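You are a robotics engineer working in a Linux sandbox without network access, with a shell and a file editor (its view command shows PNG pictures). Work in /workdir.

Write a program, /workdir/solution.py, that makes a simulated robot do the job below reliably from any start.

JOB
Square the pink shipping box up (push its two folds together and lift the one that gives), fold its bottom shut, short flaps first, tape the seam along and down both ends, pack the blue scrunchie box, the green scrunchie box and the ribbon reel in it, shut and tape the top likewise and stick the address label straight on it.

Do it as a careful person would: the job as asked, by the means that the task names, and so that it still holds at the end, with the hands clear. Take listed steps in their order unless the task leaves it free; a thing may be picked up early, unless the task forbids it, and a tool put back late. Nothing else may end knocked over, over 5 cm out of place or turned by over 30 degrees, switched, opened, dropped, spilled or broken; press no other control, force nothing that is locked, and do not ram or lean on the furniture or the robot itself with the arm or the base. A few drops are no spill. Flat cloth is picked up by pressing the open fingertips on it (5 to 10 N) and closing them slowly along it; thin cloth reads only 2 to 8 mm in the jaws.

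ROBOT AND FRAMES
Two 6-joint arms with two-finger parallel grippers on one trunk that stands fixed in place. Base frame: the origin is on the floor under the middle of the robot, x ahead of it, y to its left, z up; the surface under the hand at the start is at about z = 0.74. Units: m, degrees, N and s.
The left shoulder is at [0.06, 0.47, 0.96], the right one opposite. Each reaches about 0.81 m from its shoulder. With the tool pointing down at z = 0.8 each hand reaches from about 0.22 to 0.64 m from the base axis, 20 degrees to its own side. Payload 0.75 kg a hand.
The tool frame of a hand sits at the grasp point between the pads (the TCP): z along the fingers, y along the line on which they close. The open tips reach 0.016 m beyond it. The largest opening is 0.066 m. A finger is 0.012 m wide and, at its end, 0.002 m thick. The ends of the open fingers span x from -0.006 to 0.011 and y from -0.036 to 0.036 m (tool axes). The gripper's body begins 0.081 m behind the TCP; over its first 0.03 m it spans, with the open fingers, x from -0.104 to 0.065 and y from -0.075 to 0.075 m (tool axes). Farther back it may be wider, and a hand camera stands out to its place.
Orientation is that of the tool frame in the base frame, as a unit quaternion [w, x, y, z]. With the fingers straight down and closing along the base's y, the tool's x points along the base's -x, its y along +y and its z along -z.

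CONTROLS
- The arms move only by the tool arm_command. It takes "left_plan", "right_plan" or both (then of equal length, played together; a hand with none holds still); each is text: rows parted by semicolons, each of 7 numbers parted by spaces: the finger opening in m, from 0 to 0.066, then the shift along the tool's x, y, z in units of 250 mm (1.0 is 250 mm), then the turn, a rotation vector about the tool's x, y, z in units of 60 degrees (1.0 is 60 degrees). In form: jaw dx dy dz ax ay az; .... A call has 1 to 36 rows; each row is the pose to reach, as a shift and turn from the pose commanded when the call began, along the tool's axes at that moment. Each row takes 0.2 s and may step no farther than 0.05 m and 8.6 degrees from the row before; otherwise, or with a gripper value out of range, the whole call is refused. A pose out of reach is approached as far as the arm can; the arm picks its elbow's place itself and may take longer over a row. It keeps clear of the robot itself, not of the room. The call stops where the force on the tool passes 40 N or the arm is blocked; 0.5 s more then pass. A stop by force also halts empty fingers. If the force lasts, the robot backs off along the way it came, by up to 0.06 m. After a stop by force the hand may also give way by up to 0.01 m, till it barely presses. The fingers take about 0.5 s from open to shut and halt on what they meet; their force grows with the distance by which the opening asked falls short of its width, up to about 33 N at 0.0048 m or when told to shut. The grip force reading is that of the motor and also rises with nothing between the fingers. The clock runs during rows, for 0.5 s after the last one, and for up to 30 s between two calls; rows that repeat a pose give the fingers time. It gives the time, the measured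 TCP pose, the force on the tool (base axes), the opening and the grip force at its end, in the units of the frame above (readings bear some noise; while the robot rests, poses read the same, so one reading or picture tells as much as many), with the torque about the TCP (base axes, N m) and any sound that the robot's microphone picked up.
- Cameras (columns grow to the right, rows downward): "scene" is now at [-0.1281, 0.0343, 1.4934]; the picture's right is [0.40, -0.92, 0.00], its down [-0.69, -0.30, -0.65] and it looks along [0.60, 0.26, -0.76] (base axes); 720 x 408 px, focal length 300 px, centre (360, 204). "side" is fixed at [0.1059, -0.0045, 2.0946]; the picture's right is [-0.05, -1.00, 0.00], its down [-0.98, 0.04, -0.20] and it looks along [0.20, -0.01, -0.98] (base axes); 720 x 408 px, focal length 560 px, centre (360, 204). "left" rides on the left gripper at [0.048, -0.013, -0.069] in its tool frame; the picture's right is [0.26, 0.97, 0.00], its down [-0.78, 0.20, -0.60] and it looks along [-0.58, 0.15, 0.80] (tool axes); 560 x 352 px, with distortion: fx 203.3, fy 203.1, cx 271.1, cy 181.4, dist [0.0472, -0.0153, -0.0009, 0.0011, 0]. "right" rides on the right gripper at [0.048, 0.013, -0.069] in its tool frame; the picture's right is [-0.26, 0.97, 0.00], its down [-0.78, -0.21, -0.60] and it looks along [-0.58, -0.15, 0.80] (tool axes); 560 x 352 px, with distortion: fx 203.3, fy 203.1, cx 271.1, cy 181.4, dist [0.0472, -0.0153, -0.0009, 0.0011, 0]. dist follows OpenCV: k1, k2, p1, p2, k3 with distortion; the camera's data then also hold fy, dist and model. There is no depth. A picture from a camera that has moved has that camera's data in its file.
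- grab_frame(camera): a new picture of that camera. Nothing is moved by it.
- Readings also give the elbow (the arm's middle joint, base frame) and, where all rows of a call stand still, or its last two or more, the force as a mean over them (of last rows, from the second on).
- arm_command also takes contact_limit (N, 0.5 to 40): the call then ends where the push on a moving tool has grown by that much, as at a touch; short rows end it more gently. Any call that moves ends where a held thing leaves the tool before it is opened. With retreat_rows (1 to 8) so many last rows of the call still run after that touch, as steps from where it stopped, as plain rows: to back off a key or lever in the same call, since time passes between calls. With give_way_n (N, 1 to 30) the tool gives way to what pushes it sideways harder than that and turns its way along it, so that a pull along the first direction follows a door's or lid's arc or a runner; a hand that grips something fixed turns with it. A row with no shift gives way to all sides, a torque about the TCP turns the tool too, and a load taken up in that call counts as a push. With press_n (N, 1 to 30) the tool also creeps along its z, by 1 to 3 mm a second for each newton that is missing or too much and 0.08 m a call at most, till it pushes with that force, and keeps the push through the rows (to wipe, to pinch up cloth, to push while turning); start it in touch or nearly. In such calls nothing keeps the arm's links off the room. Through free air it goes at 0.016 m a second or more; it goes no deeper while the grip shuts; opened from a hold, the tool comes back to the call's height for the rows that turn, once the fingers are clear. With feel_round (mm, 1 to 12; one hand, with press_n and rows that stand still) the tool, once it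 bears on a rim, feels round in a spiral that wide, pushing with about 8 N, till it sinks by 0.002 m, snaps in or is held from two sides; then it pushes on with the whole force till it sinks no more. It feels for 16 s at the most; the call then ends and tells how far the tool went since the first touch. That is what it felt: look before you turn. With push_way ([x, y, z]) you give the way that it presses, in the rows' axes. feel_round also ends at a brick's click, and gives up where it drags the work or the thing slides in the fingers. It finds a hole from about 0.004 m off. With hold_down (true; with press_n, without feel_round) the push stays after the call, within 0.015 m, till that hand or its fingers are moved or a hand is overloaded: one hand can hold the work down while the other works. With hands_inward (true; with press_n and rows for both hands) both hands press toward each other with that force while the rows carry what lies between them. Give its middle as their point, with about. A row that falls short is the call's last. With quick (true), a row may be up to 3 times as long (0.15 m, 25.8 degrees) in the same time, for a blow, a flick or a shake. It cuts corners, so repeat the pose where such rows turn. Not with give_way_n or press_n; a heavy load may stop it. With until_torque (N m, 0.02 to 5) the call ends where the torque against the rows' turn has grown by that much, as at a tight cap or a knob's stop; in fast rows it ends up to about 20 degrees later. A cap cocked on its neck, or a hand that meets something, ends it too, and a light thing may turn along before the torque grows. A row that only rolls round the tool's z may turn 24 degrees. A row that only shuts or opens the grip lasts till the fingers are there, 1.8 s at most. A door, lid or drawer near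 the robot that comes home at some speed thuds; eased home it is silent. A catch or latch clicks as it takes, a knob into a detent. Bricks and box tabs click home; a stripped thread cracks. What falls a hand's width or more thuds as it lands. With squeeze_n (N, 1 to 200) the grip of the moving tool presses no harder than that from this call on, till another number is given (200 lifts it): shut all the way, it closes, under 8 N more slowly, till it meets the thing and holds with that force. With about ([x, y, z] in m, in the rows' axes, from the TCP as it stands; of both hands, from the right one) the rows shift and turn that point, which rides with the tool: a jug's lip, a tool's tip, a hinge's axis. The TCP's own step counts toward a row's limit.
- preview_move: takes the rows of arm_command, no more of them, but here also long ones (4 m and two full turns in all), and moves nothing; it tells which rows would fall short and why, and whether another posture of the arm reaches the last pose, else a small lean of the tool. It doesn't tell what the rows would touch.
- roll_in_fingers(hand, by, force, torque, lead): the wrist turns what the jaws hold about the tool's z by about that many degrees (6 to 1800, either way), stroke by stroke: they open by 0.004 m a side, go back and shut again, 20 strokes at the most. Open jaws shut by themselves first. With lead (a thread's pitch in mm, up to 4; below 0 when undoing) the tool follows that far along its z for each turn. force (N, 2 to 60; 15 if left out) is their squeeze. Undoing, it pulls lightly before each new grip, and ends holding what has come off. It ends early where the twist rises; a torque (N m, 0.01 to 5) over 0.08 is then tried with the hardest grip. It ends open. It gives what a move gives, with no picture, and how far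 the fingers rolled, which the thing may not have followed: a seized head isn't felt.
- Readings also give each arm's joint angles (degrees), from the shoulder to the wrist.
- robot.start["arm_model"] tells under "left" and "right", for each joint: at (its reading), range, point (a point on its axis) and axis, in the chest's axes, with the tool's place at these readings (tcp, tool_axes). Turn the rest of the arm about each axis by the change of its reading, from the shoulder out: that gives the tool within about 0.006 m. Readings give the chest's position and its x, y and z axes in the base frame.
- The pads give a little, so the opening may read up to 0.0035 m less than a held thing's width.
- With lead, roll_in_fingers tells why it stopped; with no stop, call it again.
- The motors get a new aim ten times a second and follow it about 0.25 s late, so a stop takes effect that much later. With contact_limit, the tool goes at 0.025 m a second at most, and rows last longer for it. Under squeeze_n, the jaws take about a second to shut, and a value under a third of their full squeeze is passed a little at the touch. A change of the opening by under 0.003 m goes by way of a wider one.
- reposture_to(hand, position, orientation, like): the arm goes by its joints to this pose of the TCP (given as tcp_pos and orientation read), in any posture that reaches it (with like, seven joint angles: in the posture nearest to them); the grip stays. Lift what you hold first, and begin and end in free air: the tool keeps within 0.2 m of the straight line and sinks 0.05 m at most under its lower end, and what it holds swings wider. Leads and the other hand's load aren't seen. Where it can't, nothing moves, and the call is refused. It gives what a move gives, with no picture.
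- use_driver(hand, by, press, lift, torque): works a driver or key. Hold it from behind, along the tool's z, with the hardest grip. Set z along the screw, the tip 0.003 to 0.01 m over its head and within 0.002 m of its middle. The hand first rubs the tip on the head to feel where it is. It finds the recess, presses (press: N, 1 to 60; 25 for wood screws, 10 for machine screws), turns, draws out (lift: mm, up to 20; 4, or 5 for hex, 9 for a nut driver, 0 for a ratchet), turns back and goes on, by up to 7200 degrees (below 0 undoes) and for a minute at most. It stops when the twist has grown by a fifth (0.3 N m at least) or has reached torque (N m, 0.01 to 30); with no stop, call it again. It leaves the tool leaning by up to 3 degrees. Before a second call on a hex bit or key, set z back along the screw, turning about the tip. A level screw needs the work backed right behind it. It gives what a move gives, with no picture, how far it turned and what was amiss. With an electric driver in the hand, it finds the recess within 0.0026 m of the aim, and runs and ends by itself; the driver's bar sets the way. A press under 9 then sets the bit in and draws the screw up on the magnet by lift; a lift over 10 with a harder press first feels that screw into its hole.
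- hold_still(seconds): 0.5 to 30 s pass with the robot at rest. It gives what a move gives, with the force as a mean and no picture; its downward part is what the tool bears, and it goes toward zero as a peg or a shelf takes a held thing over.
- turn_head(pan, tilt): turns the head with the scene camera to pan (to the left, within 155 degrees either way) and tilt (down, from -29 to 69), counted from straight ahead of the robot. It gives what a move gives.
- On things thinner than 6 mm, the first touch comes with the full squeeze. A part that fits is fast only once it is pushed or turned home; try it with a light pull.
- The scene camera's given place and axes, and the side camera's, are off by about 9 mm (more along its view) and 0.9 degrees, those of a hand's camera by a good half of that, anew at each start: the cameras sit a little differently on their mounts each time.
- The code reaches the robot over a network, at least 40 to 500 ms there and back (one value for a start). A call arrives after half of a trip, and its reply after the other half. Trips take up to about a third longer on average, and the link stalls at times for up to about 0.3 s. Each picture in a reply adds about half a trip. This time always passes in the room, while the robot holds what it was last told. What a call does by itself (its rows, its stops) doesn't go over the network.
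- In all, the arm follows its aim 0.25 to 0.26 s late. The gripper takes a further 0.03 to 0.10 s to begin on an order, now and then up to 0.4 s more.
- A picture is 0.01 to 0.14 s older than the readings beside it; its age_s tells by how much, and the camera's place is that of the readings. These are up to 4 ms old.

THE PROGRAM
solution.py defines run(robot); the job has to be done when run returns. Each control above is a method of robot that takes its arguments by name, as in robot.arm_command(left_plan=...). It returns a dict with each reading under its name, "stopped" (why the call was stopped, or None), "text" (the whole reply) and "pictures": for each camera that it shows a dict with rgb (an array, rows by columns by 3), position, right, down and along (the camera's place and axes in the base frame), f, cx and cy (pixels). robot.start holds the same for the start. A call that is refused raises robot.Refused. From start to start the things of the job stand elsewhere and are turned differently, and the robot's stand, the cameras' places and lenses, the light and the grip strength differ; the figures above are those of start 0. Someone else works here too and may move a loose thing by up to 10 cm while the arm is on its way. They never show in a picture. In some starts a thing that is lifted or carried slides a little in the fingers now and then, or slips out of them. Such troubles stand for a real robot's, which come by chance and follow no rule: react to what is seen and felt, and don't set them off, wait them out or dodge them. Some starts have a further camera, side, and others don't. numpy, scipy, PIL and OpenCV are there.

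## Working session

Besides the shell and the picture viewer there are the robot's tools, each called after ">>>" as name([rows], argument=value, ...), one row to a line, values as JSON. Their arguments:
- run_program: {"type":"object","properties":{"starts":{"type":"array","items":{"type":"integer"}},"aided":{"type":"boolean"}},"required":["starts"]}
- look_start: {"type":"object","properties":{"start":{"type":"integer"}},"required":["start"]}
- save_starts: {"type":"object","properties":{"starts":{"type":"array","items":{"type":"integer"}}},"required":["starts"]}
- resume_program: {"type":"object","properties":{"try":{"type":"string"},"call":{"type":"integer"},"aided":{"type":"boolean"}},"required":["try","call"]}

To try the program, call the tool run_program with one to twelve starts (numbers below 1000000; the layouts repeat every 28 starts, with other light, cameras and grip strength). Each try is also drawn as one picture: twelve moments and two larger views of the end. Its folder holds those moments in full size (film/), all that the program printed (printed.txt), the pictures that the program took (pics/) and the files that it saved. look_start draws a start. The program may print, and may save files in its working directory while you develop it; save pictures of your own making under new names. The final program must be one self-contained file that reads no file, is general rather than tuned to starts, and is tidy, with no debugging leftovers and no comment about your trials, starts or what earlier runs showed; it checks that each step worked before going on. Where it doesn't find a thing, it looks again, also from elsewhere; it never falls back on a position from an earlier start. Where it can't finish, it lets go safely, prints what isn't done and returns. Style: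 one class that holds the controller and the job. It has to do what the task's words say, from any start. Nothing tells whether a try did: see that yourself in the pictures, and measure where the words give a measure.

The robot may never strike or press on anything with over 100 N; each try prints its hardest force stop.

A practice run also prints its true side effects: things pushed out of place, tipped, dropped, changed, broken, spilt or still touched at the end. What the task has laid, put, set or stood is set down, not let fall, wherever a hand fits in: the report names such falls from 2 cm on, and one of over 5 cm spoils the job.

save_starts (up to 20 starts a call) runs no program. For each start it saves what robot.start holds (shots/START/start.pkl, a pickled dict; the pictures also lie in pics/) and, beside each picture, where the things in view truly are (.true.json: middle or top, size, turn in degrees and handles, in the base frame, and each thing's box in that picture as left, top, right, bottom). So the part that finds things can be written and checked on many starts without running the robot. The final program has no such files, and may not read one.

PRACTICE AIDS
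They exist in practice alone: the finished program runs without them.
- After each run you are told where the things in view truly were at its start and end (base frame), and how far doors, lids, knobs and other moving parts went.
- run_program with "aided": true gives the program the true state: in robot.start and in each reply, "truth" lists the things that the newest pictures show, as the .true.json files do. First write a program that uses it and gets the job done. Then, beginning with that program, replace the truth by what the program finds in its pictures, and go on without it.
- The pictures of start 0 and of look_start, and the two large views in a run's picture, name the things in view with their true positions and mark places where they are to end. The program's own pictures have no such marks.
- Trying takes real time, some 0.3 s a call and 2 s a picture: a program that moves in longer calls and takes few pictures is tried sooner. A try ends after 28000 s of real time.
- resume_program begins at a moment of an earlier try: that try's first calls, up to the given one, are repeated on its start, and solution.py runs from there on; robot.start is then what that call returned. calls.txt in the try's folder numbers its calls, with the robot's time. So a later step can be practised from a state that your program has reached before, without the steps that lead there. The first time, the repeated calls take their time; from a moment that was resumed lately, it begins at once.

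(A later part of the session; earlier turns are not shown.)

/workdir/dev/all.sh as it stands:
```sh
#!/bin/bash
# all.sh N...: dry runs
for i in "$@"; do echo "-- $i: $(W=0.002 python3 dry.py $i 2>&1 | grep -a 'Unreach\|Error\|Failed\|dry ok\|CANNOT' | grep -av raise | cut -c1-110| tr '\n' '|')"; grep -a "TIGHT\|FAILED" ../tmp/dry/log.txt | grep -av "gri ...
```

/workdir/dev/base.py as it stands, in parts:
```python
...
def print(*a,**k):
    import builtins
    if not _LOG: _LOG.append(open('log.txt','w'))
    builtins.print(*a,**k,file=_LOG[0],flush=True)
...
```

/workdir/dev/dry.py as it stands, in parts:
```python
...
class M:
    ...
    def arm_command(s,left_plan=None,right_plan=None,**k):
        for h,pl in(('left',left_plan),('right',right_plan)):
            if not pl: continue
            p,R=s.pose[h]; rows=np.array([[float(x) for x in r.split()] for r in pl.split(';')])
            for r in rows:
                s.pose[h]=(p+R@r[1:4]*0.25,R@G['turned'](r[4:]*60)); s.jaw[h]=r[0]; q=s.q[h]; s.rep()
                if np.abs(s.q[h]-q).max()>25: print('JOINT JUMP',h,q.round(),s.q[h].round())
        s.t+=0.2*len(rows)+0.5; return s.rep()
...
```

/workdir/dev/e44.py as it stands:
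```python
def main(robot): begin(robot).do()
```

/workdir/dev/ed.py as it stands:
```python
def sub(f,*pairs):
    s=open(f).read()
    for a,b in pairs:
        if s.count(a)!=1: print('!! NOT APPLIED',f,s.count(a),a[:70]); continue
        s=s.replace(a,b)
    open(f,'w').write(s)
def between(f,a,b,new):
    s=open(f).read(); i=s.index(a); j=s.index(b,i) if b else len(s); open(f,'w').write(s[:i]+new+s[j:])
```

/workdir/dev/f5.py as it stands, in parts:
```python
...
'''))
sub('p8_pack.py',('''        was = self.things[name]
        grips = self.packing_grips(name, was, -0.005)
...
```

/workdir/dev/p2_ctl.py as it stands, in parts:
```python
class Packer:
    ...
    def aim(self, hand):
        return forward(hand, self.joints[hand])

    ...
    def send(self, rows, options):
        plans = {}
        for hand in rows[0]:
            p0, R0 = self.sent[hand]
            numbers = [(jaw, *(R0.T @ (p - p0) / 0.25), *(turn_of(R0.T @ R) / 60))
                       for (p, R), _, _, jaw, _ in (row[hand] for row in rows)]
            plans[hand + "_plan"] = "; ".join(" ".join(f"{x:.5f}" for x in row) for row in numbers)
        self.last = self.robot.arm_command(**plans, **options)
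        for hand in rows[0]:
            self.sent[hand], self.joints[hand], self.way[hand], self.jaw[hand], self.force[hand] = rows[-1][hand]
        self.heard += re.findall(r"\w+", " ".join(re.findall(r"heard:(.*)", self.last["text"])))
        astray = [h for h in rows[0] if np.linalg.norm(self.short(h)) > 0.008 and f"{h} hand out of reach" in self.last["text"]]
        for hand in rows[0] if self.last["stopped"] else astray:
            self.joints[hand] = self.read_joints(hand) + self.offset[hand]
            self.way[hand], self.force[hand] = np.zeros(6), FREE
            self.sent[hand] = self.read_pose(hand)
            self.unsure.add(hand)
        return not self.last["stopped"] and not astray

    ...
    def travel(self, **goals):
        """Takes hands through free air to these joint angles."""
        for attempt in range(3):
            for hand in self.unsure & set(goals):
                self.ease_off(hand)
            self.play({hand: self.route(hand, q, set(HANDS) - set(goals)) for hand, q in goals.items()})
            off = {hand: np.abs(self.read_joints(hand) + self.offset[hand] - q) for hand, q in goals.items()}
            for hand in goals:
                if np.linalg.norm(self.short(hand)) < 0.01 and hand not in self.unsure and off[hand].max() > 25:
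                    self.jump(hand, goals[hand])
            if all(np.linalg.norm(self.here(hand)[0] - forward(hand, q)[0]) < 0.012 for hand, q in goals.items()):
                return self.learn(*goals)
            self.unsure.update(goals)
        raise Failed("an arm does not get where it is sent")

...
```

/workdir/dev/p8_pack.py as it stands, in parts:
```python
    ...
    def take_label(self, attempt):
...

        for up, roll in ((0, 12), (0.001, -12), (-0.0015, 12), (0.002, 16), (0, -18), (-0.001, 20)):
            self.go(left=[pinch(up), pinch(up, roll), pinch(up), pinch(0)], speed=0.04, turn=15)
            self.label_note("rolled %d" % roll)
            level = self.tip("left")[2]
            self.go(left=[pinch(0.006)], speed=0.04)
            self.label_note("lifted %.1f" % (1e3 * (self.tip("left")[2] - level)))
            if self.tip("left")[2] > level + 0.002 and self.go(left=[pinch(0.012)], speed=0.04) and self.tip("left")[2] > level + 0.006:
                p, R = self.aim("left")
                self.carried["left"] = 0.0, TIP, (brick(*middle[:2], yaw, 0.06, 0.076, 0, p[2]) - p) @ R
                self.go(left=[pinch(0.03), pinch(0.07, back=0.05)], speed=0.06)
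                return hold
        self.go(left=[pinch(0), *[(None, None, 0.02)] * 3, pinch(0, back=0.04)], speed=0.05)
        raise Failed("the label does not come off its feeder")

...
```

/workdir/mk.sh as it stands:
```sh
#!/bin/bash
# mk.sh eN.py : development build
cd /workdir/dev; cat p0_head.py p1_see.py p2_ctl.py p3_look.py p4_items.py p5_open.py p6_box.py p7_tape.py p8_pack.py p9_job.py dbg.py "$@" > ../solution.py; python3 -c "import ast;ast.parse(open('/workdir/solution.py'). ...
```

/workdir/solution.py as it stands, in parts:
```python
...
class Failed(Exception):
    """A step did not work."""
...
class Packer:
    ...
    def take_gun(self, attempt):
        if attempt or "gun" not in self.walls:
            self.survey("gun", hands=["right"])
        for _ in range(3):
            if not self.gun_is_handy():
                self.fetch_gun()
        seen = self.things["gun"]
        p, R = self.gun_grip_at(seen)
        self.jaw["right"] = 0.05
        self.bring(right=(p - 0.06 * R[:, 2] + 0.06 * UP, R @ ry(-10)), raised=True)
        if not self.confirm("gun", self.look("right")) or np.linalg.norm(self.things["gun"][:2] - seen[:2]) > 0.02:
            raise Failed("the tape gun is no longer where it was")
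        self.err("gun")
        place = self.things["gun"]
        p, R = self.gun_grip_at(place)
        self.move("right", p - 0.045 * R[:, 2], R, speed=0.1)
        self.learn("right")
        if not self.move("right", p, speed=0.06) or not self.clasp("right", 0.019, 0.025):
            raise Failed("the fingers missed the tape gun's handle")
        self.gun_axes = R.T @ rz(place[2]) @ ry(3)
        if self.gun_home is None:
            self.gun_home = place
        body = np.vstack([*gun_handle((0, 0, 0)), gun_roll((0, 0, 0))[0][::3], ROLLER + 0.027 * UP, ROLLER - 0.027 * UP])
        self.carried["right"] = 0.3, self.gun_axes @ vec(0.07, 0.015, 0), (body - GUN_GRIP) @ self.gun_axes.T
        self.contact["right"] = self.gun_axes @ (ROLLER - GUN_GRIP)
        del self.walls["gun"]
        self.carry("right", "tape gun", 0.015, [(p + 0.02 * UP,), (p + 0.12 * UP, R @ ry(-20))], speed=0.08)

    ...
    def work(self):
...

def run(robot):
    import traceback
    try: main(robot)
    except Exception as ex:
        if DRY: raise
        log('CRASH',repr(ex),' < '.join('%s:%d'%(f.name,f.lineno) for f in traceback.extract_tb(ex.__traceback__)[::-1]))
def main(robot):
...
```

```bash
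cd /workdir/dev; python3 - <<'E'
from ed import sub
sub('p2_ctl.py',("""        self.last = self.robot.arm_command(**plans, **options)
""","""        try:
            self.last = self.robot.arm_command(**plans, **options)
        except self.robot.Refused as refusal:
            raise Failed(f"the robot refuses a move ({refusal})") from refusal
"""))
E
cat > ../final.py <<'E'
"""Builds the clean solution.py from the parts in dev/."""
import re,ast,builtins
parts=['p0_head','p1_see','p2_ctl','p3_look','p4_items','p5_open','p6_box','p7_tape','p8_pack','p9_job']
out=''
for k,p in enumerate(parts):
    s=open('/workdir/dev/%s.py'%p).read().strip('\n')
    out+=('' if k==0 else '\n\n\n' if k<3 else '\n\n')+s
out+='\n\n\ndef run(robot):\n    Packer(robot).work()\n'
out=re.sub(r'(?m)^ +(self\.(note|save|err|gun_note|roll_note|items_note|label_note)|log)\(.*\n','',out)
open('/workdir/solution.py','w').write(out)
t=ast.parse(out)
loads={n.id for n in ast.walk(t) if isinstance(n,ast.Name) and isinstance(n.ctx,ast.Load)}
attrs={n.attr for n in ast.walk(t) if isinstance(n,ast.Attribute) and isinstance(n.ctx,ast.Load)}
stored={n.attr for n in ast.walk(t) if isinstance(n,ast.Attribute) and isinstance(n.ctx,ast.Store)}
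defs={n.name for n in ast.walk(t) if isinstance(n,(ast.FunctionDef,ast.ClassDef))}
stores={n.id for n in ast.walk(t) if isinstance(n,ast.Name) and isinstance(n.ctx,ast.Store)}
args={a.arg for n in ast.walk(t) if isinstance(n,ast.arguments) for a in n.args+n.kwonlyargs+[x for x in(n.vararg,n.kwarg) if x]}
imps={(a.asname or a.name) for n in ast.walk(t) if isinstance(n,(ast.Import,ast.ImportFrom)) for a in n.names}
exc={n.name for n in ast.walk(t) if isinstance(n,ast.ExceptHandler)}
print('unused',(defs|imps|stores|stored)-loads-attrs)
print('undefined',loads-defs-stores-args-imps-exc-set(dir(builtins)))
print('self.?',{n.attr for n in ast.walk(t) if isinstance(n,ast.Attribute) and isinstance(n.value,ast.Name) and n.value.id=='self'}-defs-stored)
for f in ast.walk(t):
    if isinstance(f,ast.FunctionDef):
        l={n.id for n in ast.walk(f) if isinstance(n,ast.Name) and isinstance(n.ctx,ast.Load)}
        s={n.id for n in ast.walk(f) if isinstance(n,ast.Name) and isinstance(n.ctx,ast.Store)}|{a.arg for a in f.args.args}
        if s-l-{'_','self'}: print(' unused in',f.name,s-l-{'_','self'})
print(len(out.split('\n')),'lines, longest',max(map(len,out.split('\n'))))
E
../mk.sh e44.py; ./all.sh 0 2 21 24; cd ..; python3 final.py; grep -n "log(\|note\|truth\|open(" solution.py
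```

```text
-- 0: dry ok, t 549|
-- 2: dry ok, t 644|
-- 21: dry ok, t 557|
-- 24: dry ok, t 593|
unused {'_', '__init__'}
undefined set()
self.? set()
 unused in dark {'b'}
 unused in travel {'attempt'}
 unused in calibrate {'attempt'}
 unused in turn_over {'attempt'}
 unused in stick_label {'R'}
1991 lines, longest 158
457:        tints = np.log(found[:, [0, 2]] / found[:, 1:2])
527:    return hue(np.log(c[..., 0] / c[..., 1]), np.log(c[..., 2] / c[..., 1]), colours.mean(-1))
925:        """Searches a view for a thing, and notes its place."""
1249:    def room_to_open(self, flat):
1280:            room = np.clip(self.room_to_open(goal), -0.05, 0.02) if crowding > -0.02 else -0.05
1320:            if abs(flat[2] - goal[2]) < 6 and self.room_to_open(flat) > min(0.012, self.room_to_open(goal) - 0.004):
```

```bash
cd /workdir/dev; python3 - <<'E'
from ed import sub
sub('p2_ctl.py',("""        for attempt in range(3):
            for hand in self.unsure""","""        for _ in range(3):
            for hand in self.unsure"""))
sub('p8_pack.py',("""        p, R = self.aim("left")
        back =""","""        p = self.aim("left")[0]
        back ="""))
E
cd ..; python3 final.py; cp solution.py dev/clean1.py
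```

```text
unused {'_', '__init__'}
undefined set()
self.? set()
 unused in dark {'b'}
 unused in calibrate {'attempt'}
 unused in turn_over {'attempt'}
1991 lines, longest 158
```

>>> run_program(starts=[280,281,283,284,285,286,287,288,290,293,294,304])

```text
start 280: the program ran to its end; ended at 744 s after 299 calls; force stops 0; side effects: none; picture: runs/095_start280/film.png
truly, at the start (base frame, m): pink shipping box middle [0.386, -0.09, 0.742], turned -88.0 degrees; scrunchie box middle [0.313, 0.212, 0.757], turned 85.0 degrees; pink shipping box inside top [0.344, -0.091, 0.818], turned -88.0 degrees; scrunchie box middle [0.499, 0.237, 0.757], turned 128.0 degrees; ribbon reel middle [0.44, 0.104, 0.753], turned -57.0 degrees; address label middle [0.59, 0.163, 0.816], turned -96.0 degrees; pink shipping box left bottom flap middle [0.302, -0.063, 0.748], turned to 0.0 degrees (shut 90.0, open 0.0); pink shipping box left wall middle [0.385, -0.06, 0.748], turned to 2.0 degrees (shut 90.0, open 0.0); pink shipping box front bottom flap middle [0.299, -0.093, 0.742], turned to 0.0 degrees (shut 90.0, open 0.0); pink shipping box left top flap middle [0.467, -0.057, 0.748], turned to 0.0 degrees (shut 90.0, open 0.0); pink shipping box back bottom flap middle [0.305, -0.243, 0.751], turned to 0.0 degrees (shut 90.0, open 0.0); pink shipping box back wall middle [0.391, -0.239, 0.751], turned to 178.0 degrees (shut 90.0, open 0.0); pink shipping box front top flap middle [0.472, -0.087, 0.742], turned to 0.0 degrees (shut 90.0, open 0.0); pink shipping box back top flap middle [0.477, -0.236, 0.751], turned to 0.0 degrees (shut 90.0, open 0.0); label feeder middle [0.643, 0.157, 0.777], turned -96.0 degrees; red tape gun middle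 [0.424, -0.445, 0.769], turned 8.0 degrees
truly, at the end (base frame, m): pink shipping box middle [0.33, 0.184, 0.79], turned -90.0 degrees; scrunchie box middle [0.267, 0.137, 0.764], turned -179.0 degrees; pink shipping box inside top [0.253, 0.184, 0.748], turned -90.0 degrees; scrunchie box middle [0.27, 0.207, 0.763], turned -178.0 degrees; ribbon reel middle [0.281, 0.183, 0.794], turned -13.0 degrees; address label middle [0.59, 0.163, 0.816], turned -96.0 degrees; pink shipping box left top flap middle [0.254, 0.251, 0.835], turned to 88.3 degrees (shut 90.0, open 0.0); pink shipping box front top flap middle [0.3, 0.184, 0.861], turned to 52.2 degrees (shut 90.0, open 0.0); pink shipping box back top flap middle [0.206, 0.18, 0.862], turned to 52.2 degrees (shut 90.0, open 0.0); pink shipping box left wall middle [0.253, 0.289, 0.79], turned to 88.3 degrees (shut 90.0, open 0.0); pink shipping box right top flap middle [0.252, 0.113, 0.835], turned to 88.3 degrees (shut 90.0, open 0.0); pink shipping box left bottom flap middle [0.254, 0.251, 0.745], turned to 89.7 degrees (shut 90.0, open 0.0); pink shipping box back wall middle [0.176, 0.18, 0.79], turned to 91.7 degrees (shut 90.0, open 0.0); red tape gun middle [0.431, -0.445, 0.769], turned 11.0 degrees; pink shipping box front bottom flap middle [0.292, 0.184, 0.742], turned to 90.0 degrees (shut 90.0, open 0.0); pink shipping box back bottom flap middle [0.214, 0.18, 0.742], turned to 90.0 degrees (shut 90.0, open 0.0)
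truly, parts that move: pink shipping box left bottom flap turns from 90 (shut) to 0 (open) degrees: 0 at the start, -0.2 to 139.1 on the way, 89.7 at the end; pink shipping box left wall turns from 90 (shut) to 0 (open) degrees: 2 at the start, 2 to 135 on the way, 88.3 at the end; pink shipping box front bottom flap turns from 90 (shut) to 0 (open) degrees: 0 at the start, -0.5 to 90.3 on the way, 90 at the end; pink shipping box left top flap turns from 90 (shut) to 0 (open) degrees: 0 at the start, -0.5 to 127.6 on the way, 88.3 at the end; pink shipping box back bottom flap turns from 90 (shut) to 0 (open) degrees: 0 at the start, -11.3 to 90.3 on the way, 90 at the end; pink shipping box back wall turns from 90 (shut) to 0 (open) degrees: 178 at the start, 45 to 178 on the way, 91.7 at the end; pink shipping box front top flap turns from 90 (shut) to 0 (open) degrees: 0 at the start, -0.1 to 90.3 on the way, 52.2 at the end; pink shipping box back top flap turns from 90 (shut) to 0 (open) degrees: 0 at the start, -2.8 to 89.2 on the way, 52.2 at the end
Try 1: the tape gun did not stay in the right hand, or it met something.
Try 1: the box does not look as it should.
Try 2: the box does not look as it should.
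Try 3: the box does not look as it should.
Try 4: the box does not look as it should.
Stopped, as the box does not look as it should. Not done: taping its top, labelling it.

start 281: the program ran to its end; ended at 855 s after 329 calls; force stops 0; side effects: none; picture: runs/095_start281/film.png
truly, at the start (base frame, m): pink shipping box middle [0.355, -0.207, 0.742], turned -100.0 degrees; scrunchie box middle [0.403, 0.029, 0.757], turned 100.0 degrees; pink shipping box inside top [0.314, -0.2, 0.818], turned -100.0 degrees; scrunchie box middle [0.278, 0.009, 0.757], turned 45.0 degrees; ribbon reel middle [0.313, 0.13, 0.753], turned -120.0 degrees; address label middle [0.516, 0.077, 0.816], turned -87.0 degrees; label feeder middle [0.569, 0.08, 0.777], turned -87.0 degrees; pink shipping box left bottom flap middle [0.279, -0.163, 0.748], turned to 0.0 degrees (shut 90.0, open 0.0); pink shipping box left wall middle [0.36, -0.177, 0.748], turned to 2.0 degrees (shut 90.0, open 0.0); pink shipping box front bottom flap middle [0.27, -0.192, 0.742], turned to 0.0 degrees (shut 90.0, open 0.0); pink shipping box left top flap middle [0.442, -0.192, 0.748], turned to 0.0 degrees (shut 90.0, open 0.0); pink shipping box front top flap middle [0.44, -0.222, 0.742], turned to 0.0 degrees (shut 90.0, open 0.0); pink shipping box back bottom flap middle [0.244, -0.34, 0.751], turned to 0.0 degrees (shut 90.0, open 0.0); pink shipping box back wall middle [0.329, -0.354, 0.751], turned to 178.0 degrees (shut 90.0, open 0.0); pink shipping box right bottom flap middle [0.243, -0.37, 0.744], turned to -0.0 degrees (shut 90.0, open 0.0); pink shipping box right wall middle [0.324, -0.384, 0.744], turned to 2.0 degrees (shut 90.0, open 0.0)
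truly, at the end (base frame, m): pink shipping box middle [0.424, -0.174, 0.79], turned -63.0 degrees; scrunchie box middle [0.386, -0.245, 0.764], turned -153.0 degrees; pink shipping box inside top [0.356, -0.209, 0.748], turned -63.0 degrees; scrunchie box middle [0.354, -0.181, 0.764], turned 27.0 degrees; ribbon reel middle [0.379, -0.197, 0.794], turned -13.0 degrees; address label middle [0.327, -0.223, 0.84], turned -154.0 degrees; pink shipping box right top flap middle [0.388, -0.271, 0.834], turned to 89.9 degrees (shut 90.0, open 0.0); pink shipping box back top flap middle [0.322, -0.228, 0.838], turned to 90.2 degrees (shut 90.0, open 0.0); pink shipping box back wall middle [0.289, -0.246, 0.79], turned to 90.8 degrees (shut 90.0, open 0.0); yellow rag middle [0.494, 0.508, 0.863], its own corners [[0.404, 0.58, 0.863], [0.422, 0.423, 0.863], [0.578, 0.438, 0.866], [0.561, 0.594, 0.863]], 100% lying open; pink shipping box right wall middle [0.405, -0.305, 0.79], turned to 89.2 degrees (shut 90.0, open 0.0); pink shipping box front top flap middle [0.39, -0.191, 0.838], turned to 90.2 degrees (shut 90.0, open 0.0); red tape gun middle [0.372, -0.548, 0.769], turned 14.0 degrees; pink shipping box left top flap middle [0.325, -0.149, 0.834], turned to 89.9 degrees (shut 90.0, open 0.0); pink shipping box right bottom flap middle [0.388, -0.271, 0.745], turned to 89.7 degrees (shut 90.0, open 0.0); pink shipping box back bottom flap middle [0.322, -0.228, 0.742], turned to 90.0 degrees (shut 90.0, open 0.0)
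truly, parts that move: pink shipping box left bottom flap turns from 90 (shut) to 0 (open) degrees: 0 at the start, -0.6 to 135.5 on the way, 89.7 at the end; pink shipping box left wall turns from 90 (shut) to 0 (open) degrees: 2 at the start, 2 to 135 on the way, 89.2 at the end; pink shipping box front bottom flap turns from 90 (shut) to 0 (open) degrees: 0 at the start, -1.7 to 90.3 on the way, 90 at the end; pink shipping box left top flap turns from 90 (shut) to 0 (open) degrees: 0 at the start, -0.5 to 126.9 on the way, 89.9 at the end; pink shipping box front top flap turns from 90 (shut) to 0 (open) degrees: 0 at the start, 0 to 90.3 on the way, 90.2 at the end; pink shipping box back bottom flap turns from 90 (shut) to 0 (open) degrees: 0 at the start, -9 to 90.3 on the way, 90 at the end; pink shipping box back wall turns from 90 (shut) to 0 (open) degrees: 178 at the start, 45 to 178 on the way, 90.8 at the end; pink shipping box right bottom flap turns from 90 (shut) to 0 (open) degrees: -0 at the start, -5.3 to 136.6 on the way, 89.7 at the end
The box is packed, taped and labelled.

start 283: the program ran to its end; ended at 809 s after 303 calls; force stops 0; side effects: none; picture: runs/095_start283/film.png
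truly, at the start (base frame, m): pink shipping box middle [0.402, 0.024, 0.742], turned -85.0 degrees; scrunchie box middle [0.341, 0.204, 0.757], turned -80.0 degrees; pink shipping box inside top [0.36, 0.02, 0.818], turned -85.0 degrees; scrunchie box middle [0.426, 0.267, 0.757], turned -85.0 degrees; ribbon reel middle [0.524, 0.184, 0.753], turned -153.0 degrees; address label middle [0.596, 0.204, 0.816], turned -77.0 degrees; pink shipping box back bottom flap middle [0.328, -0.133, 0.751], turned to 0.0 degrees (shut 90.0, open 0.0); pink shipping box back wall middle [0.414, -0.126, 0.751], turned to 178.0 degrees (shut 90.0, open 0.0); pink shipping box front bottom flap middle [0.316, 0.016, 0.742], turned to 0.0 degrees (shut 90.0, open 0.0); pink shipping box left bottom flap middle [0.317, 0.047, 0.748], turned to 0.0 degrees (shut 90.0, open 0.0); pink shipping box left wall middle [0.399, 0.054, 0.748], turned to 2.0 degrees (shut 90.0, open 0.0); pink shipping box back top flap middle [0.5, -0.119, 0.751], turned to 0.0 degrees (shut 90.0, open 0.0); pink shipping box front top flap middle [0.488, 0.031, 0.742], turned to 0.0 degrees (shut 90.0, open 0.0); pink shipping box left top flap middle [0.481, 0.06, 0.748], turned to 0.0 degrees (shut 90.0, open 0.0); label feeder middle [0.647, 0.216, 0.777], turned -77.0 degrees; yellow rag middle [0.544, 0.608, 0.863], its own corners [[0.454, 0.68, 0.863], [0.472, 0.523, 0.863], [0.628, 0.538, 0.866], [0.611, 0.694, 0.863]], 100% lying open
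truly, at the end (base frame, m): pink shipping box middle [0.426, -0.171, 0.79], turned -65.0 degrees; scrunchie box middle [0.39, -0.24, 0.764], turned 27.0 degrees; pink shipping box inside top [0.357, -0.204, 0.748], turned -65.0 degrees; scrunchie box middle [0.354, -0.176, 0.764], turned -155.0 degrees; ribbon reel middle [0.383, -0.197, 0.794], turned -128.0 degrees; address label middle [0.329, -0.219, 0.84], turned -156.0 degrees; pink shipping box right top flap middle [0.386, -0.268, 0.834], turned to 90.0 degrees (shut 90.0, open 0.0); pink shipping box back top flap middle [0.323, -0.223, 0.838], turned to 90.3 degrees (shut 90.0, open 0.0); pink shipping box right wall middle [0.402, -0.302, 0.79], turned to 88.6 degrees (shut 90.0, open 0.0); pink shipping box back wall middle [0.288, -0.239, 0.79], turned to 91.4 degrees (shut 90.0, open 0.0); pink shipping box front top flap middle [0.391, -0.187, 0.838], turned to 90.2 degrees (shut 90.0, open 0.0); pink shipping box left top flap middle [0.329, -0.143, 0.834], turned to 90.0 degrees (shut 90.0, open 0.0); red tape gun middle [0.452, -0.416, 0.769], turned 13.0 degrees; pink shipping box back bottom flap middle [0.323, -0.223, 0.742], turned to 90.0 degrees (shut 90.0, open 0.0); pink shipping box left wall middle [0.312, -0.109, 0.79], turned to 88.6 degrees (shut 90.0, open 0.0); pink shipping box front bottom flap middle [0.391, -0.187, 0.742], turned to 90.0 degrees (shut 90.0, open 0.0)
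truly, parts that move: pink shipping box back bottom flap turns from 90 (shut) to 0 (open) degrees: 0 at the start, -4.5 to 90.3 on the way, 90 at the end; pink shipping box back wall turns from 90 (shut) to 0 (open) degrees: 178 at the start, 45 to 178 on the way, 91.4 at the end; pink shipping box front bottom flap turns from 90 (shut) to 0 (open) degrees: 0 at the start, -1.5 to 90.3 on the way, 90 at the end; pink shipping box left bottom flap turns from 90 (shut) to 0 (open) degrees: 0 at the start, -0.4 to 136.8 on the way, 89.7 at the end; pink shipping box left wall turns from 90 (shut) to 0 (open) degrees: 2 at the start, 2 to 135 on the way, 88.6 at the end; pink shipping box back top flap turns from 90 (shut) to 0 (open) degrees: 0 at the start, -2.3 to 90.3 on the way, 90.3 at the end; pink shipping box front top flap turns from 90 (shut) to 0 (open) degrees: 0 at the start, -0.1 to 90.3 on the way, 90.2 at the end; pink shipping box left top flap turns from 90 (shut) to 0 (open) degrees: 0 at the start, -0.5 to 129.5 on the way, 90 at the end
The box is packed, taped and labelled.

start 284: the program ran to its end; ended at 946 s after 331 calls; force stops 0; side effects: none; picture: runs/095_start284/film.png
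truly, at the start (base frame, m): pink shipping box middle [0.353, -0.172, 0.742], turned -67.0 degrees; scrunchie box middle [0.274, 0.073, 0.757], turned -84.0 degrees; pink shipping box inside top [0.315, -0.188, 0.818], turned -67.0 degrees; scrunchie box middle [0.41, 0.104, 0.757], turned -25.0 degrees; ribbon reel middle [0.443, 0.205, 0.753], turned 32.0 degrees; address label middle [0.558, 0.116, 0.816], turned -87.0 degrees; pink shipping box left wall middle [0.342, -0.144, 0.748], turned to 2.0 degrees (shut 90.0, open 0.0); pink shipping box left top flap middle [0.418, -0.112, 0.748], turned to 0.0 degrees (shut 90.0, open 0.0); pink shipping box front top flap middle [0.433, -0.138, 0.742], turned to 0.0 degrees (shut 90.0, open 0.0); pink shipping box left bottom flap middle [0.266, -0.176, 0.748], turned to 0.0 degrees (shut 90.0, open 0.0); pink shipping box front bottom flap middle [0.274, -0.205, 0.742], turned to 0.0 degrees (shut 90.0, open 0.0); pink shipping box back wall middle [0.412, -0.31, 0.751], turned to 178.0 degrees (shut 90.0, open 0.0); pink shipping box back top flap middle [0.491, -0.276, 0.751], turned to 0.0 degrees (shut 90.0, open 0.0); pink shipping box back bottom flap middle [0.332, -0.343, 0.751], turned to 0.0 degrees (shut 90.0, open 0.0); red tape gun middle [0.484, -0.489, 0.769], turned 17.0 degrees; shipping box leaflet middle [0.778, -0.172, 0.873], turned -90.0 degrees
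truly, at the end (base frame, m): pink shipping box middle [0.413, -0.165, 0.79], turned -64.0 degrees; scrunchie box middle [0.378, -0.235, 0.764], turned 27.0 degrees; pink shipping box inside top [0.344, -0.199, 0.748], turned -64.0 degrees; scrunchie box middle [0.339, -0.173, 0.764], turned 28.0 degrees; ribbon reel middle [0.37, -0.192, 0.794], turned 57.0 degrees; address label middle [0.315, -0.214, 0.84], turned -154.0 degrees; pink shipping box right top flap middle [0.374, -0.263, 0.834], turned to 89.9 degrees (shut 90.0, open 0.0); pink shipping box back top flap middle [0.311, -0.22, 0.838], turned to 90.1 degrees (shut 90.0, open 0.0); pink shipping box right wall middle [0.391, -0.297, 0.79], turned to 88.0 degrees (shut 90.0, open 0.0); pink shipping box back wall middle [0.277, -0.236, 0.79], turned to 92.0 degrees (shut 90.0, open 0.0); pink shipping box front top flap middle [0.379, -0.182, 0.838], turned to 90.2 degrees (shut 90.0, open 0.0); pink shipping box left top flap middle [0.316, -0.138, 0.834], turned to 89.9 degrees (shut 90.0, open 0.0); pink shipping box back bottom flap middle [0.311, -0.22, 0.742], turned to 90.0 degrees (shut 90.0, open 0.0); red tape gun middle [0.486, -0.489, 0.769], turned 19.0 degrees; yellow rag middle [0.544, 0.558, 0.863], its own corners [[0.454, 0.63, 0.863], [0.472, 0.473, 0.863], [0.628, 0.488, 0.866], [0.611, 0.644, 0.863]], 100% lying open; pink shipping box left wall middle [0.298, -0.105, 0.79], turned to 88.0 degrees (shut 90.0, open 0.0)
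truly, parts that move: pink shipping box left wall turns from 90 (shut) to 0 (open) degrees: 2 at the start, 2 to 135 on the way, 88 at the end; pink shipping box left top flap turns from 90 (shut) to 0 (open) degrees: 0 at the start, -0.5 to 128.6 on the way, 89.9 at the end; pink shipping box front top flap turns from 90 (shut) to 0 (open) degrees: 0 at the start, 0 to 90.3 on the way, 90.2 at the end; pink shipping box left bottom flap turns from 90 (shut) to 0 (open) degrees: 0 at the start, -0.2 to 137.4 on the way, 89.7 at the end; pink shipping box front bottom flap turns from 90 (shut) to 0 (open) degrees: 0 at the start, -0.3 to 90.3 on the way, 90 at the end; pink shipping box back wall turns from 90 (shut) to 0 (open) degrees: 178 at the start, 45 to 178 on the way, 92 at the end; pink shipping box back top flap turns from 90 (shut) to 0 (open) degrees: 0 at the start, -2.6 to 90.3 on the way, 90.1 at the end; pink shipping box back bottom flap turns from 90 (shut) to 0 (open) degrees: 0 at the start, -10.3 to 90.3 on the way, 90 at the end
Try 1: the green box is no longer where it was.
The box is packed, taped and labelled.

start 285: the program ran to its end; ended at 787 s after 317 calls; force stops 0; side effects: none; picture: runs/095_start285/film.png
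truly, at the start (base frame, m): pink shipping box middle [0.412, -0.174, 0.742], turned -72.0 degrees; scrunchie box middle [0.404, 0.184, 0.757], turned 80.0 degrees; pink shipping box inside top [0.372, -0.187, 0.818], turned -72.0 degrees; scrunchie box middle [0.483, 0.021, 0.757], turned -16.0 degrees; ribbon reel middle [0.491, 0.134, 0.753], turned 165.0 degrees; address label middle [0.586, 0.101, 0.816], turned -91.0 degrees; pink shipping box left bottom flap middle [0.324, -0.17, 0.748], turned to 0.0 degrees (shut 90.0, open 0.0); pink shipping box left wall middle [0.403, -0.145, 0.748], turned to 2.0 degrees (shut 90.0, open 0.0); pink shipping box front bottom flap middle [0.33, -0.2, 0.742], turned to 0.0 degrees (shut 90.0, open 0.0); pink shipping box back bottom flap middle [0.376, -0.343, 0.751], turned to 0.0 degrees (shut 90.0, open 0.0); pink shipping box left top flap middle [0.481, -0.12, 0.748], turned to 0.0 degrees (shut 90.0, open 0.0); pink shipping box back wall middle [0.458, -0.316, 0.751], turned to 178.0 degrees (shut 90.0, open 0.0); pink shipping box front top flap middle [0.494, -0.147, 0.742], turned to 0.0 degrees (shut 90.0, open 0.0); pink shipping box back top flap middle [0.54, -0.29, 0.751], turned to 0.0 degrees (shut 90.0, open 0.0); label feeder middle [0.639, 0.1, 0.777], turned -91.0 degrees; red tape gun middle [0.507, -0.498, 0.769], turned 4.0 degrees
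truly, at the end (base frame, m): pink shipping box middle [0.414, -0.172, 0.79], turned -69.0 degrees; scrunchie box middle [0.381, -0.238, 0.764], turned -159.0 degrees; pink shipping box inside top [0.343, -0.2, 0.748], turned -69.0 degrees; scrunchie box middle [0.351, -0.17, 0.763], turned 22.0 degrees; ribbon reel middle [0.375, -0.19, 0.794], turned -131.0 degrees; address label middle [0.313, -0.21, 0.84], turned -159.0 degrees; pink shipping box right top flap middle [0.368, -0.266, 0.834], turned to 90.0 degrees (shut 90.0, open 0.0); pink shipping box back top flap middle [0.308, -0.217, 0.838], turned to 90.3 degrees (shut 90.0, open 0.0); pink shipping box right wall middle [0.382, -0.301, 0.79], turned to 88.8 degrees (shut 90.0, open 0.0); pink shipping box back wall middle [0.272, -0.231, 0.79], turned to 91.2 degrees (shut 90.0, open 0.0); pink shipping box front top flap middle [0.379, -0.186, 0.838], turned to 90.2 degrees (shut 90.0, open 0.0); pink shipping box left top flap middle [0.319, -0.137, 0.834], turned to 90.0 degrees (shut 90.0, open 0.0); pink shipping box back bottom flap middle [0.308, -0.217, 0.742], turned to 90.0 degrees (shut 90.0, open 0.0); red tape gun middle [0.509, -0.499, 0.769], turned 4.0 degrees; pink shipping box front bottom flap middle [0.379, -0.186, 0.742], turned to 90.0 degrees (shut 90.0, open 0.0); pink shipping box left wall middle [0.304, -0.102, 0.79], turned to 88.8 degrees (shut 90.0, open 0.0)
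truly, parts that move: pink shipping box left bottom flap turns from 90 (shut) to 0 (open) degrees: 0 at the start, -0.4 to 135.2 on the way, 89.7 at the end; pink shipping box left wall turns from 90 (shut) to 0 (open) degrees: 2 at the start, 2 to 135 on the way, 88.8 at the end; pink shipping box front bottom flap turns from 90 (shut) to 0 (open) degrees: 0 at the start, -0.4 to 90.3 on the way, 90 at the end; pink shipping box back bottom flap turns from 90 (shut) to 0 (open) degrees: 0 at the start, -10.1 to 90.3 on the way, 90 at the end; pink shipping box left top flap turns from 90 (shut) to 0 (open) degrees: 0 at the start, -0.6 to 130.3 on the way, 90 at the end; pink shipping box back wall turns from 90 (shut) to 0 (open) degrees: 178 at the start, 45 to 178 on the way, 91.2 at the end; pink shipping box front top flap turns from 90 (shut) to 0 (open) degrees: 0 at the start, -0.2 to 90.3 on the way, 90.2 at the end; pink shipping box back top flap turns from 90 (shut) to 0 (open) degrees: 0 at the start, -1.7 to 90.3 on the way, 90.3 at the end
The box is packed, taped and labelled.

start 286: the program ran to its end; ended at 870 s after 331 calls; force stops 0; side effects: none; picture: runs/095_start286/film.png
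truly, at the start (base frame, m): pink shipping box middle [0.346, -0.219, 0.742], turned -104.0 degrees; scrunchie box middle [0.394, 0.119, 0.757], turned -20.0 degrees; pink shipping box inside top [0.305, -0.209, 0.818], turned -104.0 degrees; scrunchie box middle [0.325, 0.001, 0.757], turned 60.0 degrees; ribbon reel middle [0.431, -0.018, 0.753], turned 142.0 degrees; address label middle [0.53, 0.082, 0.816], turned -90.0 degrees; pink shipping box back wall middle [0.311, -0.365, 0.751], turned to 178.0 degrees (shut 90.0, open 0.0); pink shipping box left wall middle [0.353, -0.19, 0.748], turned to 2.0 degrees (shut 90.0, open 0.0); pink shipping box back top flap middle [0.395, -0.385, 0.751], turned to 0.0 degrees (shut 90.0, open 0.0); pink shipping box left top flap middle [0.433, -0.209, 0.748], turned to 0.0 degrees (shut 90.0, open 0.0); pink shipping box front top flap middle [0.43, -0.239, 0.742], turned to 0.0 degrees (shut 90.0, open 0.0); label feeder middle [0.583, 0.082, 0.777], turned -90.0 degrees; pink shipping box left bottom flap middle [0.273, -0.17, 0.748], turned to 0.0 degrees (shut 90.0, open 0.0); pink shipping box back bottom flap middle [0.227, -0.344, 0.751], turned to 0.0 degrees (shut 90.0, open 0.0); pink shipping box front bottom flap middle [0.262, -0.199, 0.742], turned to 0.0 degrees (shut 90.0, open 0.0); shipping box leaflet middle [0.634, -0.228, 0.873], turned -88.0 degrees
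truly, at the end (base frame, m): pink shipping box middle [0.429, -0.177, 0.79], turned -63.0 degrees; scrunchie box middle [0.397, -0.243, 0.764], turned 29.0 degrees; pink shipping box inside top [0.361, -0.212, 0.748], turned -63.0 degrees; scrunchie box middle [0.366, -0.181, 0.764], turned 28.0 degrees; ribbon reel middle [0.39, -0.201, 0.794], turned 147.0 degrees; address label middle [0.335, -0.225, 0.84], turned -153.0 degrees; pink shipping box right top flap middle [0.392, -0.275, 0.834], turned to 89.9 degrees (shut 90.0, open 0.0); pink shipping box back top flap middle [0.328, -0.233, 0.838], turned to 90.2 degrees (shut 90.0, open 0.0); pink shipping box back wall middle [0.294, -0.25, 0.79], turned to 91.3 degrees (shut 90.0, open 0.0); pink shipping box right wall middle [0.41, -0.309, 0.79], turned to 88.7 degrees (shut 90.0, open 0.0); yellow rag middle [0.493, 0.508, 0.863], its own corners [[0.404, 0.58, 0.863], [0.422, 0.423, 0.863], [0.578, 0.438, 0.866], [0.561, 0.594, 0.863]], 100% lying open; pink shipping box front top flap middle [0.395, -0.195, 0.838], turned to 90.2 degrees (shut 90.0, open 0.0); pink shipping box left top flap middle [0.331, -0.152, 0.834], turned to 89.9 degrees (shut 90.0, open 0.0); pink shipping box back bottom flap middle [0.328, -0.233, 0.742], turned to 90.0 degrees (shut 90.0, open 0.0); red tape gun middle [0.462, -0.551, 0.769], turned 14.0 degrees; pink shipping box left wall middle [0.313, -0.119, 0.79], turned to 88.7 degrees (shut 90.0, open 0.0)
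truly, parts that move: pink shipping box back wall turns from 90 (shut) to 0 (open) degrees: 178 at the start, 45 to 178 on the way, 91.3 at the end; pink shipping box left wall turns from 90 (shut) to 0 (open) degrees: 2 at the start, 2 to 135 on the way, 88.7 at the end; pink shipping box back top flap turns from 90 (shut) to 0 (open) degrees: 0 at the start, -1.5 to 90.3 on the way, 90.2 at the end; pink shipping box left top flap turns from 90 (shut) to 0 (open) degrees: 0 at the start, -0.2 to 132.3 on the way, 89.9 at the end; pink shipping box front top flap turns from 90 (shut) to 0 (open) degrees: 0 at the start, -0.5 to 90.3 on the way, 90.2 at the end; pink shipping box left bottom flap turns from 90 (shut) to 0 (open) degrees: 0 at the start, -0.2 to 136.4 on the way, 89.7 at the end; pink shipping box back bottom flap turns from 90 (shut) to 0 (open) degrees: 0 at the start, -9 to 90.3 on the way, 90 at the end; pink shipping box front bottom flap turns from 90 (shut) to 0 (open) degrees: 0 at the start, -0.6 to 90.3 on the way, 90 at the end
The box is packed, taped and labelled.

start 287: the program ran to its end; ended at 990 s after 379 calls; force stops 1, the hardest at 40 N; side effects: none; picture: runs/095_start287/film.png
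truly, at the start (base frame, m): scrunchie box middle [0.411, 0.084, 0.757], turned 122.0 degrees; pink shipping box inside top [0.255, -0.14, 0.818], turned -57.0 degrees; scrunchie box middle [0.391, 0.217, 0.757], turned 23.0 degrees; ribbon reel middle [0.492, -0.051, 0.753], turned -53.0 degrees; address label middle [0.537, 0.215, 0.816], turned -115.0 degrees; pink shipping box back wall middle [0.373, -0.242, 0.751], turned to 178.0 degrees (shut 90.0, open 0.0); pink shipping box back top flap middle [0.445, -0.194, 0.751], turned to 0.0 degrees (shut 90.0, open 0.0); pink shipping box back bottom flap middle [0.301, -0.289, 0.751], turned to 0.0 degrees (shut 90.0, open 0.0); label feeder middle [0.585, 0.193, 0.777], turned -115.0 degrees; pink shipping box front top flap middle [0.362, -0.069, 0.742], turned to 0.0 degrees (shut 90.0, open 0.0); pink shipping box left wall middle [0.273, -0.091, 0.748], turned to 2.0 degrees (shut 90.0, open 0.0); pink shipping box left top flap middle [0.342, -0.046, 0.748], turned to 0.0 degrees (shut 90.0, open 0.0); pink shipping box front bottom flap middle [0.218, -0.164, 0.742], turned to 0.0 degrees (shut 90.0, open 0.0); pink shipping box left bottom flap middle [0.205, -0.137, 0.748], turned to 0.0 degrees (shut 90.0, open 0.0); red tape gun middle [0.383, -0.422, 0.769], turned 8.0 degrees; shipping box leaflet middle [0.7, -0.174, 0.873], turned -92.0 degrees
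truly, at the end (base frame, m): pink shipping box middle [0.432, -0.178, 0.79], turned -64.0 degrees; scrunchie box middle [0.392, -0.245, 0.764], turned 23.0 degrees; pink shipping box inside top [0.363, -0.211, 0.748], turned -64.0 degrees; scrunchie box middle [0.368, -0.183, 0.763], turned 28.0 degrees; ribbon reel middle [0.391, -0.203, 0.794], turned -50.0 degrees; address label middle [0.333, -0.227, 0.84], turned -154.0 degrees; pink shipping box right top flap middle [0.392, -0.277, 0.834], turned to 89.9 degrees (shut 90.0, open 0.0); pink shipping box back top flap middle [0.331, -0.234, 0.838], turned to 90.1 degrees (shut 90.0, open 0.0); pink shipping box back wall middle [0.296, -0.25, 0.79], turned to 92.5 degrees (shut 90.0, open 0.0); pink shipping box right wall middle [0.41, -0.31, 0.79], turned to 87.5 degrees (shut 90.0, open 0.0); red tape gun middle [0.396, -0.422, 0.769], turned 8.0 degrees; pink shipping box front top flap middle [0.397, -0.194, 0.838], turned to 90.2 degrees (shut 90.0, open 0.0); pink shipping box left top flap middle [0.335, -0.152, 0.834], turned to 89.9 degrees (shut 90.0, open 0.0); pink shipping box back bottom flap middle [0.331, -0.234, 0.742], turned to 90.0 degrees (shut 90.0, open 0.0); yellow rag middle [0.494, 0.608, 0.863], its own corners [[0.404, 0.68, 0.863], [0.422, 0.523, 0.863], [0.578, 0.538, 0.866], [0.561, 0.694, 0.863]], 100% lying open; pink shipping box left wall middle [0.317, -0.118, 0.79], turned to 87.5 degrees (shut 90.0, open 0.0)
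truly, parts that move: pink shipping box back wall turns from 90 (shut) to 0 (open) degrees: 178 at the start, 45 to 178 on the way, 92.5 at the end; pink shipping box back top flap turns from 90 (shut) to 0 (open) degrees: 0 at the start, -2.4 to 90.3 on the way, 90.1 at the end; pink shipping box back bottom flap turns from 90 (shut) to 0 (open) degrees: 0 at the start, -11.5 to 90.3 on the way, 90 at the end; pink shipping box front top flap turns from 90 (shut) to 0 (open) degrees: 0 at the start, -1.1 to 90.3 on the way, 90.2 at the end; pink shipping box left wall turns from 90 (shut) to 0 (open) degrees: 2 at the start, 2 to 135 on the way, 87.5 at the end; pink shipping box left top flap turns from 90 (shut) to 0 (open) degrees: 0 at the start, -0.5 to 129.5 on the way, 89.9 at the end; pink shipping box front bottom flap turns from 90 (shut) to 0 (open) degrees: 0 at the start, -0.3 to 90.3 on the way, 90 at the end; pink shipping box left bottom flap turns from 90 (shut) to 0 (open) degrees: 0 at the start, -0.1 to 135.4 on the way, 89.7 at the end
Try 1: a long flap jams.
Try 1: the left hand cannot reach [ 0.326 -0.21   0.874].
Try 2: the left hand cannot reach [ 0.327 -0.212  0.874].
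Try 3: the left hand cannot reach [ 0.33  -0.212  0.876].
The box is packed, taped and labelled.

start 288: the program ran to its end; ended at 826 s after 321 calls; force stops 0; side effects: none; picture: runs/095_start288/film.png
truly, at the start (base frame, m): pink shipping box middle [0.417, -0.193, 0.742], turned -90.0 degrees; scrunchie box middle [0.335, 0.12, 0.757], turned 90.0 degrees; pink shipping box inside top [0.375, -0.193, 0.818], turned -90.0 degrees; scrunchie box middle [0.463, 0.136, 0.757], turned -70.0 degrees; ribbon reel middle [0.458, -0.046, 0.753], turned 25.0 degrees; address label middle [0.58, 0.082, 0.816], turned -90.0 degrees; pink shipping box left wall middle [0.417, -0.163, 0.748], turned to 2.0 degrees (shut 90.0, open 0.0); pink shipping box back wall middle [0.417, -0.343, 0.751], turned to 178.0 degrees (shut 90.0, open 0.0); pink shipping box front bottom flap middle [0.331, -0.193, 0.742], turned to 0.0 degrees (shut 90.0, open 0.0); pink shipping box left bottom flap middle [0.335, -0.163, 0.748], turned to 0.0 degrees (shut 90.0, open 0.0); pink shipping box back bottom flap middle [0.331, -0.343, 0.751], turned to 0.0 degrees (shut 90.0, open 0.0); pink shipping box left top flap middle [0.499, -0.163, 0.748], turned to 0.0 degrees (shut 90.0, open 0.0); pink shipping box front top flap middle [0.503, -0.193, 0.742], turned to 0.0 degrees (shut 90.0, open 0.0); pink shipping box back top flap middle [0.503, -0.343, 0.751], turned to 0.0 degrees (shut 90.0, open 0.0); label feeder middle [0.633, 0.082, 0.777], turned -90.0 degrees; shipping box leaflet middle [0.766, -0.238, 0.873], turned -90.0 degrees
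truly, at the end (base frame, m): pink shipping box middle [0.422, -0.172, 0.79], turned -66.0 degrees; scrunchie box middle [0.388, -0.238, 0.764], turned -156.0 degrees; pink shipping box inside top [0.352, -0.203, 0.748], turned -66.0 degrees; scrunchie box middle [0.355, -0.175, 0.763], turned 25.0 degrees; ribbon reel middle [0.381, -0.193, 0.794], turned 69.0 degrees; address label middle [0.325, -0.213, 0.84], turned -156.0 degrees; pink shipping box right top flap middle [0.38, -0.266, 0.834], turned to 89.9 degrees (shut 90.0, open 0.0); pink shipping box back top flap middle [0.317, -0.22, 0.838], turned to 90.2 degrees (shut 90.0, open 0.0); pink shipping box right wall middle [0.396, -0.301, 0.79], turned to 89.4 degrees (shut 90.0, open 0.0); pink shipping box back wall middle [0.282, -0.235, 0.79], turned to 90.6 degrees (shut 90.0, open 0.0); pink shipping box front top flap middle [0.387, -0.187, 0.838], turned to 90.2 degrees (shut 90.0, open 0.0); pink shipping box left top flap middle [0.325, -0.141, 0.834], turned to 89.9 degrees (shut 90.0, open 0.0); yellow rag middle [0.543, 0.508, 0.863], its own corners [[0.454, 0.58, 0.863], [0.472, 0.423, 0.863], [0.628, 0.438, 0.866], [0.611, 0.594, 0.863]], 100% lying open; pink shipping box back bottom flap middle [0.317, -0.22, 0.742], turned to 90.0 degrees (shut 90.0, open 0.0); red tape gun middle [0.446, -0.568, 0.769], turned 11.0 degrees; pink shipping box front bottom flap middle [0.387, -0.187, 0.742], turned to 90.0 degrees (shut 90.0, open 0.0)
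truly, parts that move: pink shipping box left wall turns from 90 (shut) to 0 (open) degrees: 2 at the start, 2 to 135 on the way, 89.4 at the end; pink shipping box back wall turns from 90 (shut) to 0 (open) degrees: 178 at the start, 45 to 178 on the way, 90.6 at the end; pink shipping box front bottom flap turns from 90 (shut) to 0 (open) degrees: 0 at the start, -0.5 to 90.3 on the way, 90 at the end; pink shipping box left bottom flap turns from 90 (shut) to 0 (open) degrees: 0 at the start, 0 to 131.2 on the way, 89.7 at the end; pink shipping box back bottom flap turns from 90 (shut) to 0 (open) degrees: 0 at the start, -10.1 to 90.3 on the way, 90 at the end; pink shipping box left top flap turns from 90 (shut) to 0 (open) degrees: 0 at the start, -0.3 to 125.9 on the way, 89.9 at the end; pink shipping box front top flap turns from 90 (shut) to 0 (open) degrees: 0 at the start, -0.6 to 90.3 on the way, 90.2 at the end; pink shipping box back top flap turns from 90 (shut) to 0 (open) degrees: 0 at the start, -2.1 to 90.3 on the way, 90.2 at the end
The box is packed, taped and labelled.

start 290: the program ran to its end; ended at 787 s after 319 calls; force stops 0; side effects: none; picture: runs/095_start290/film.png
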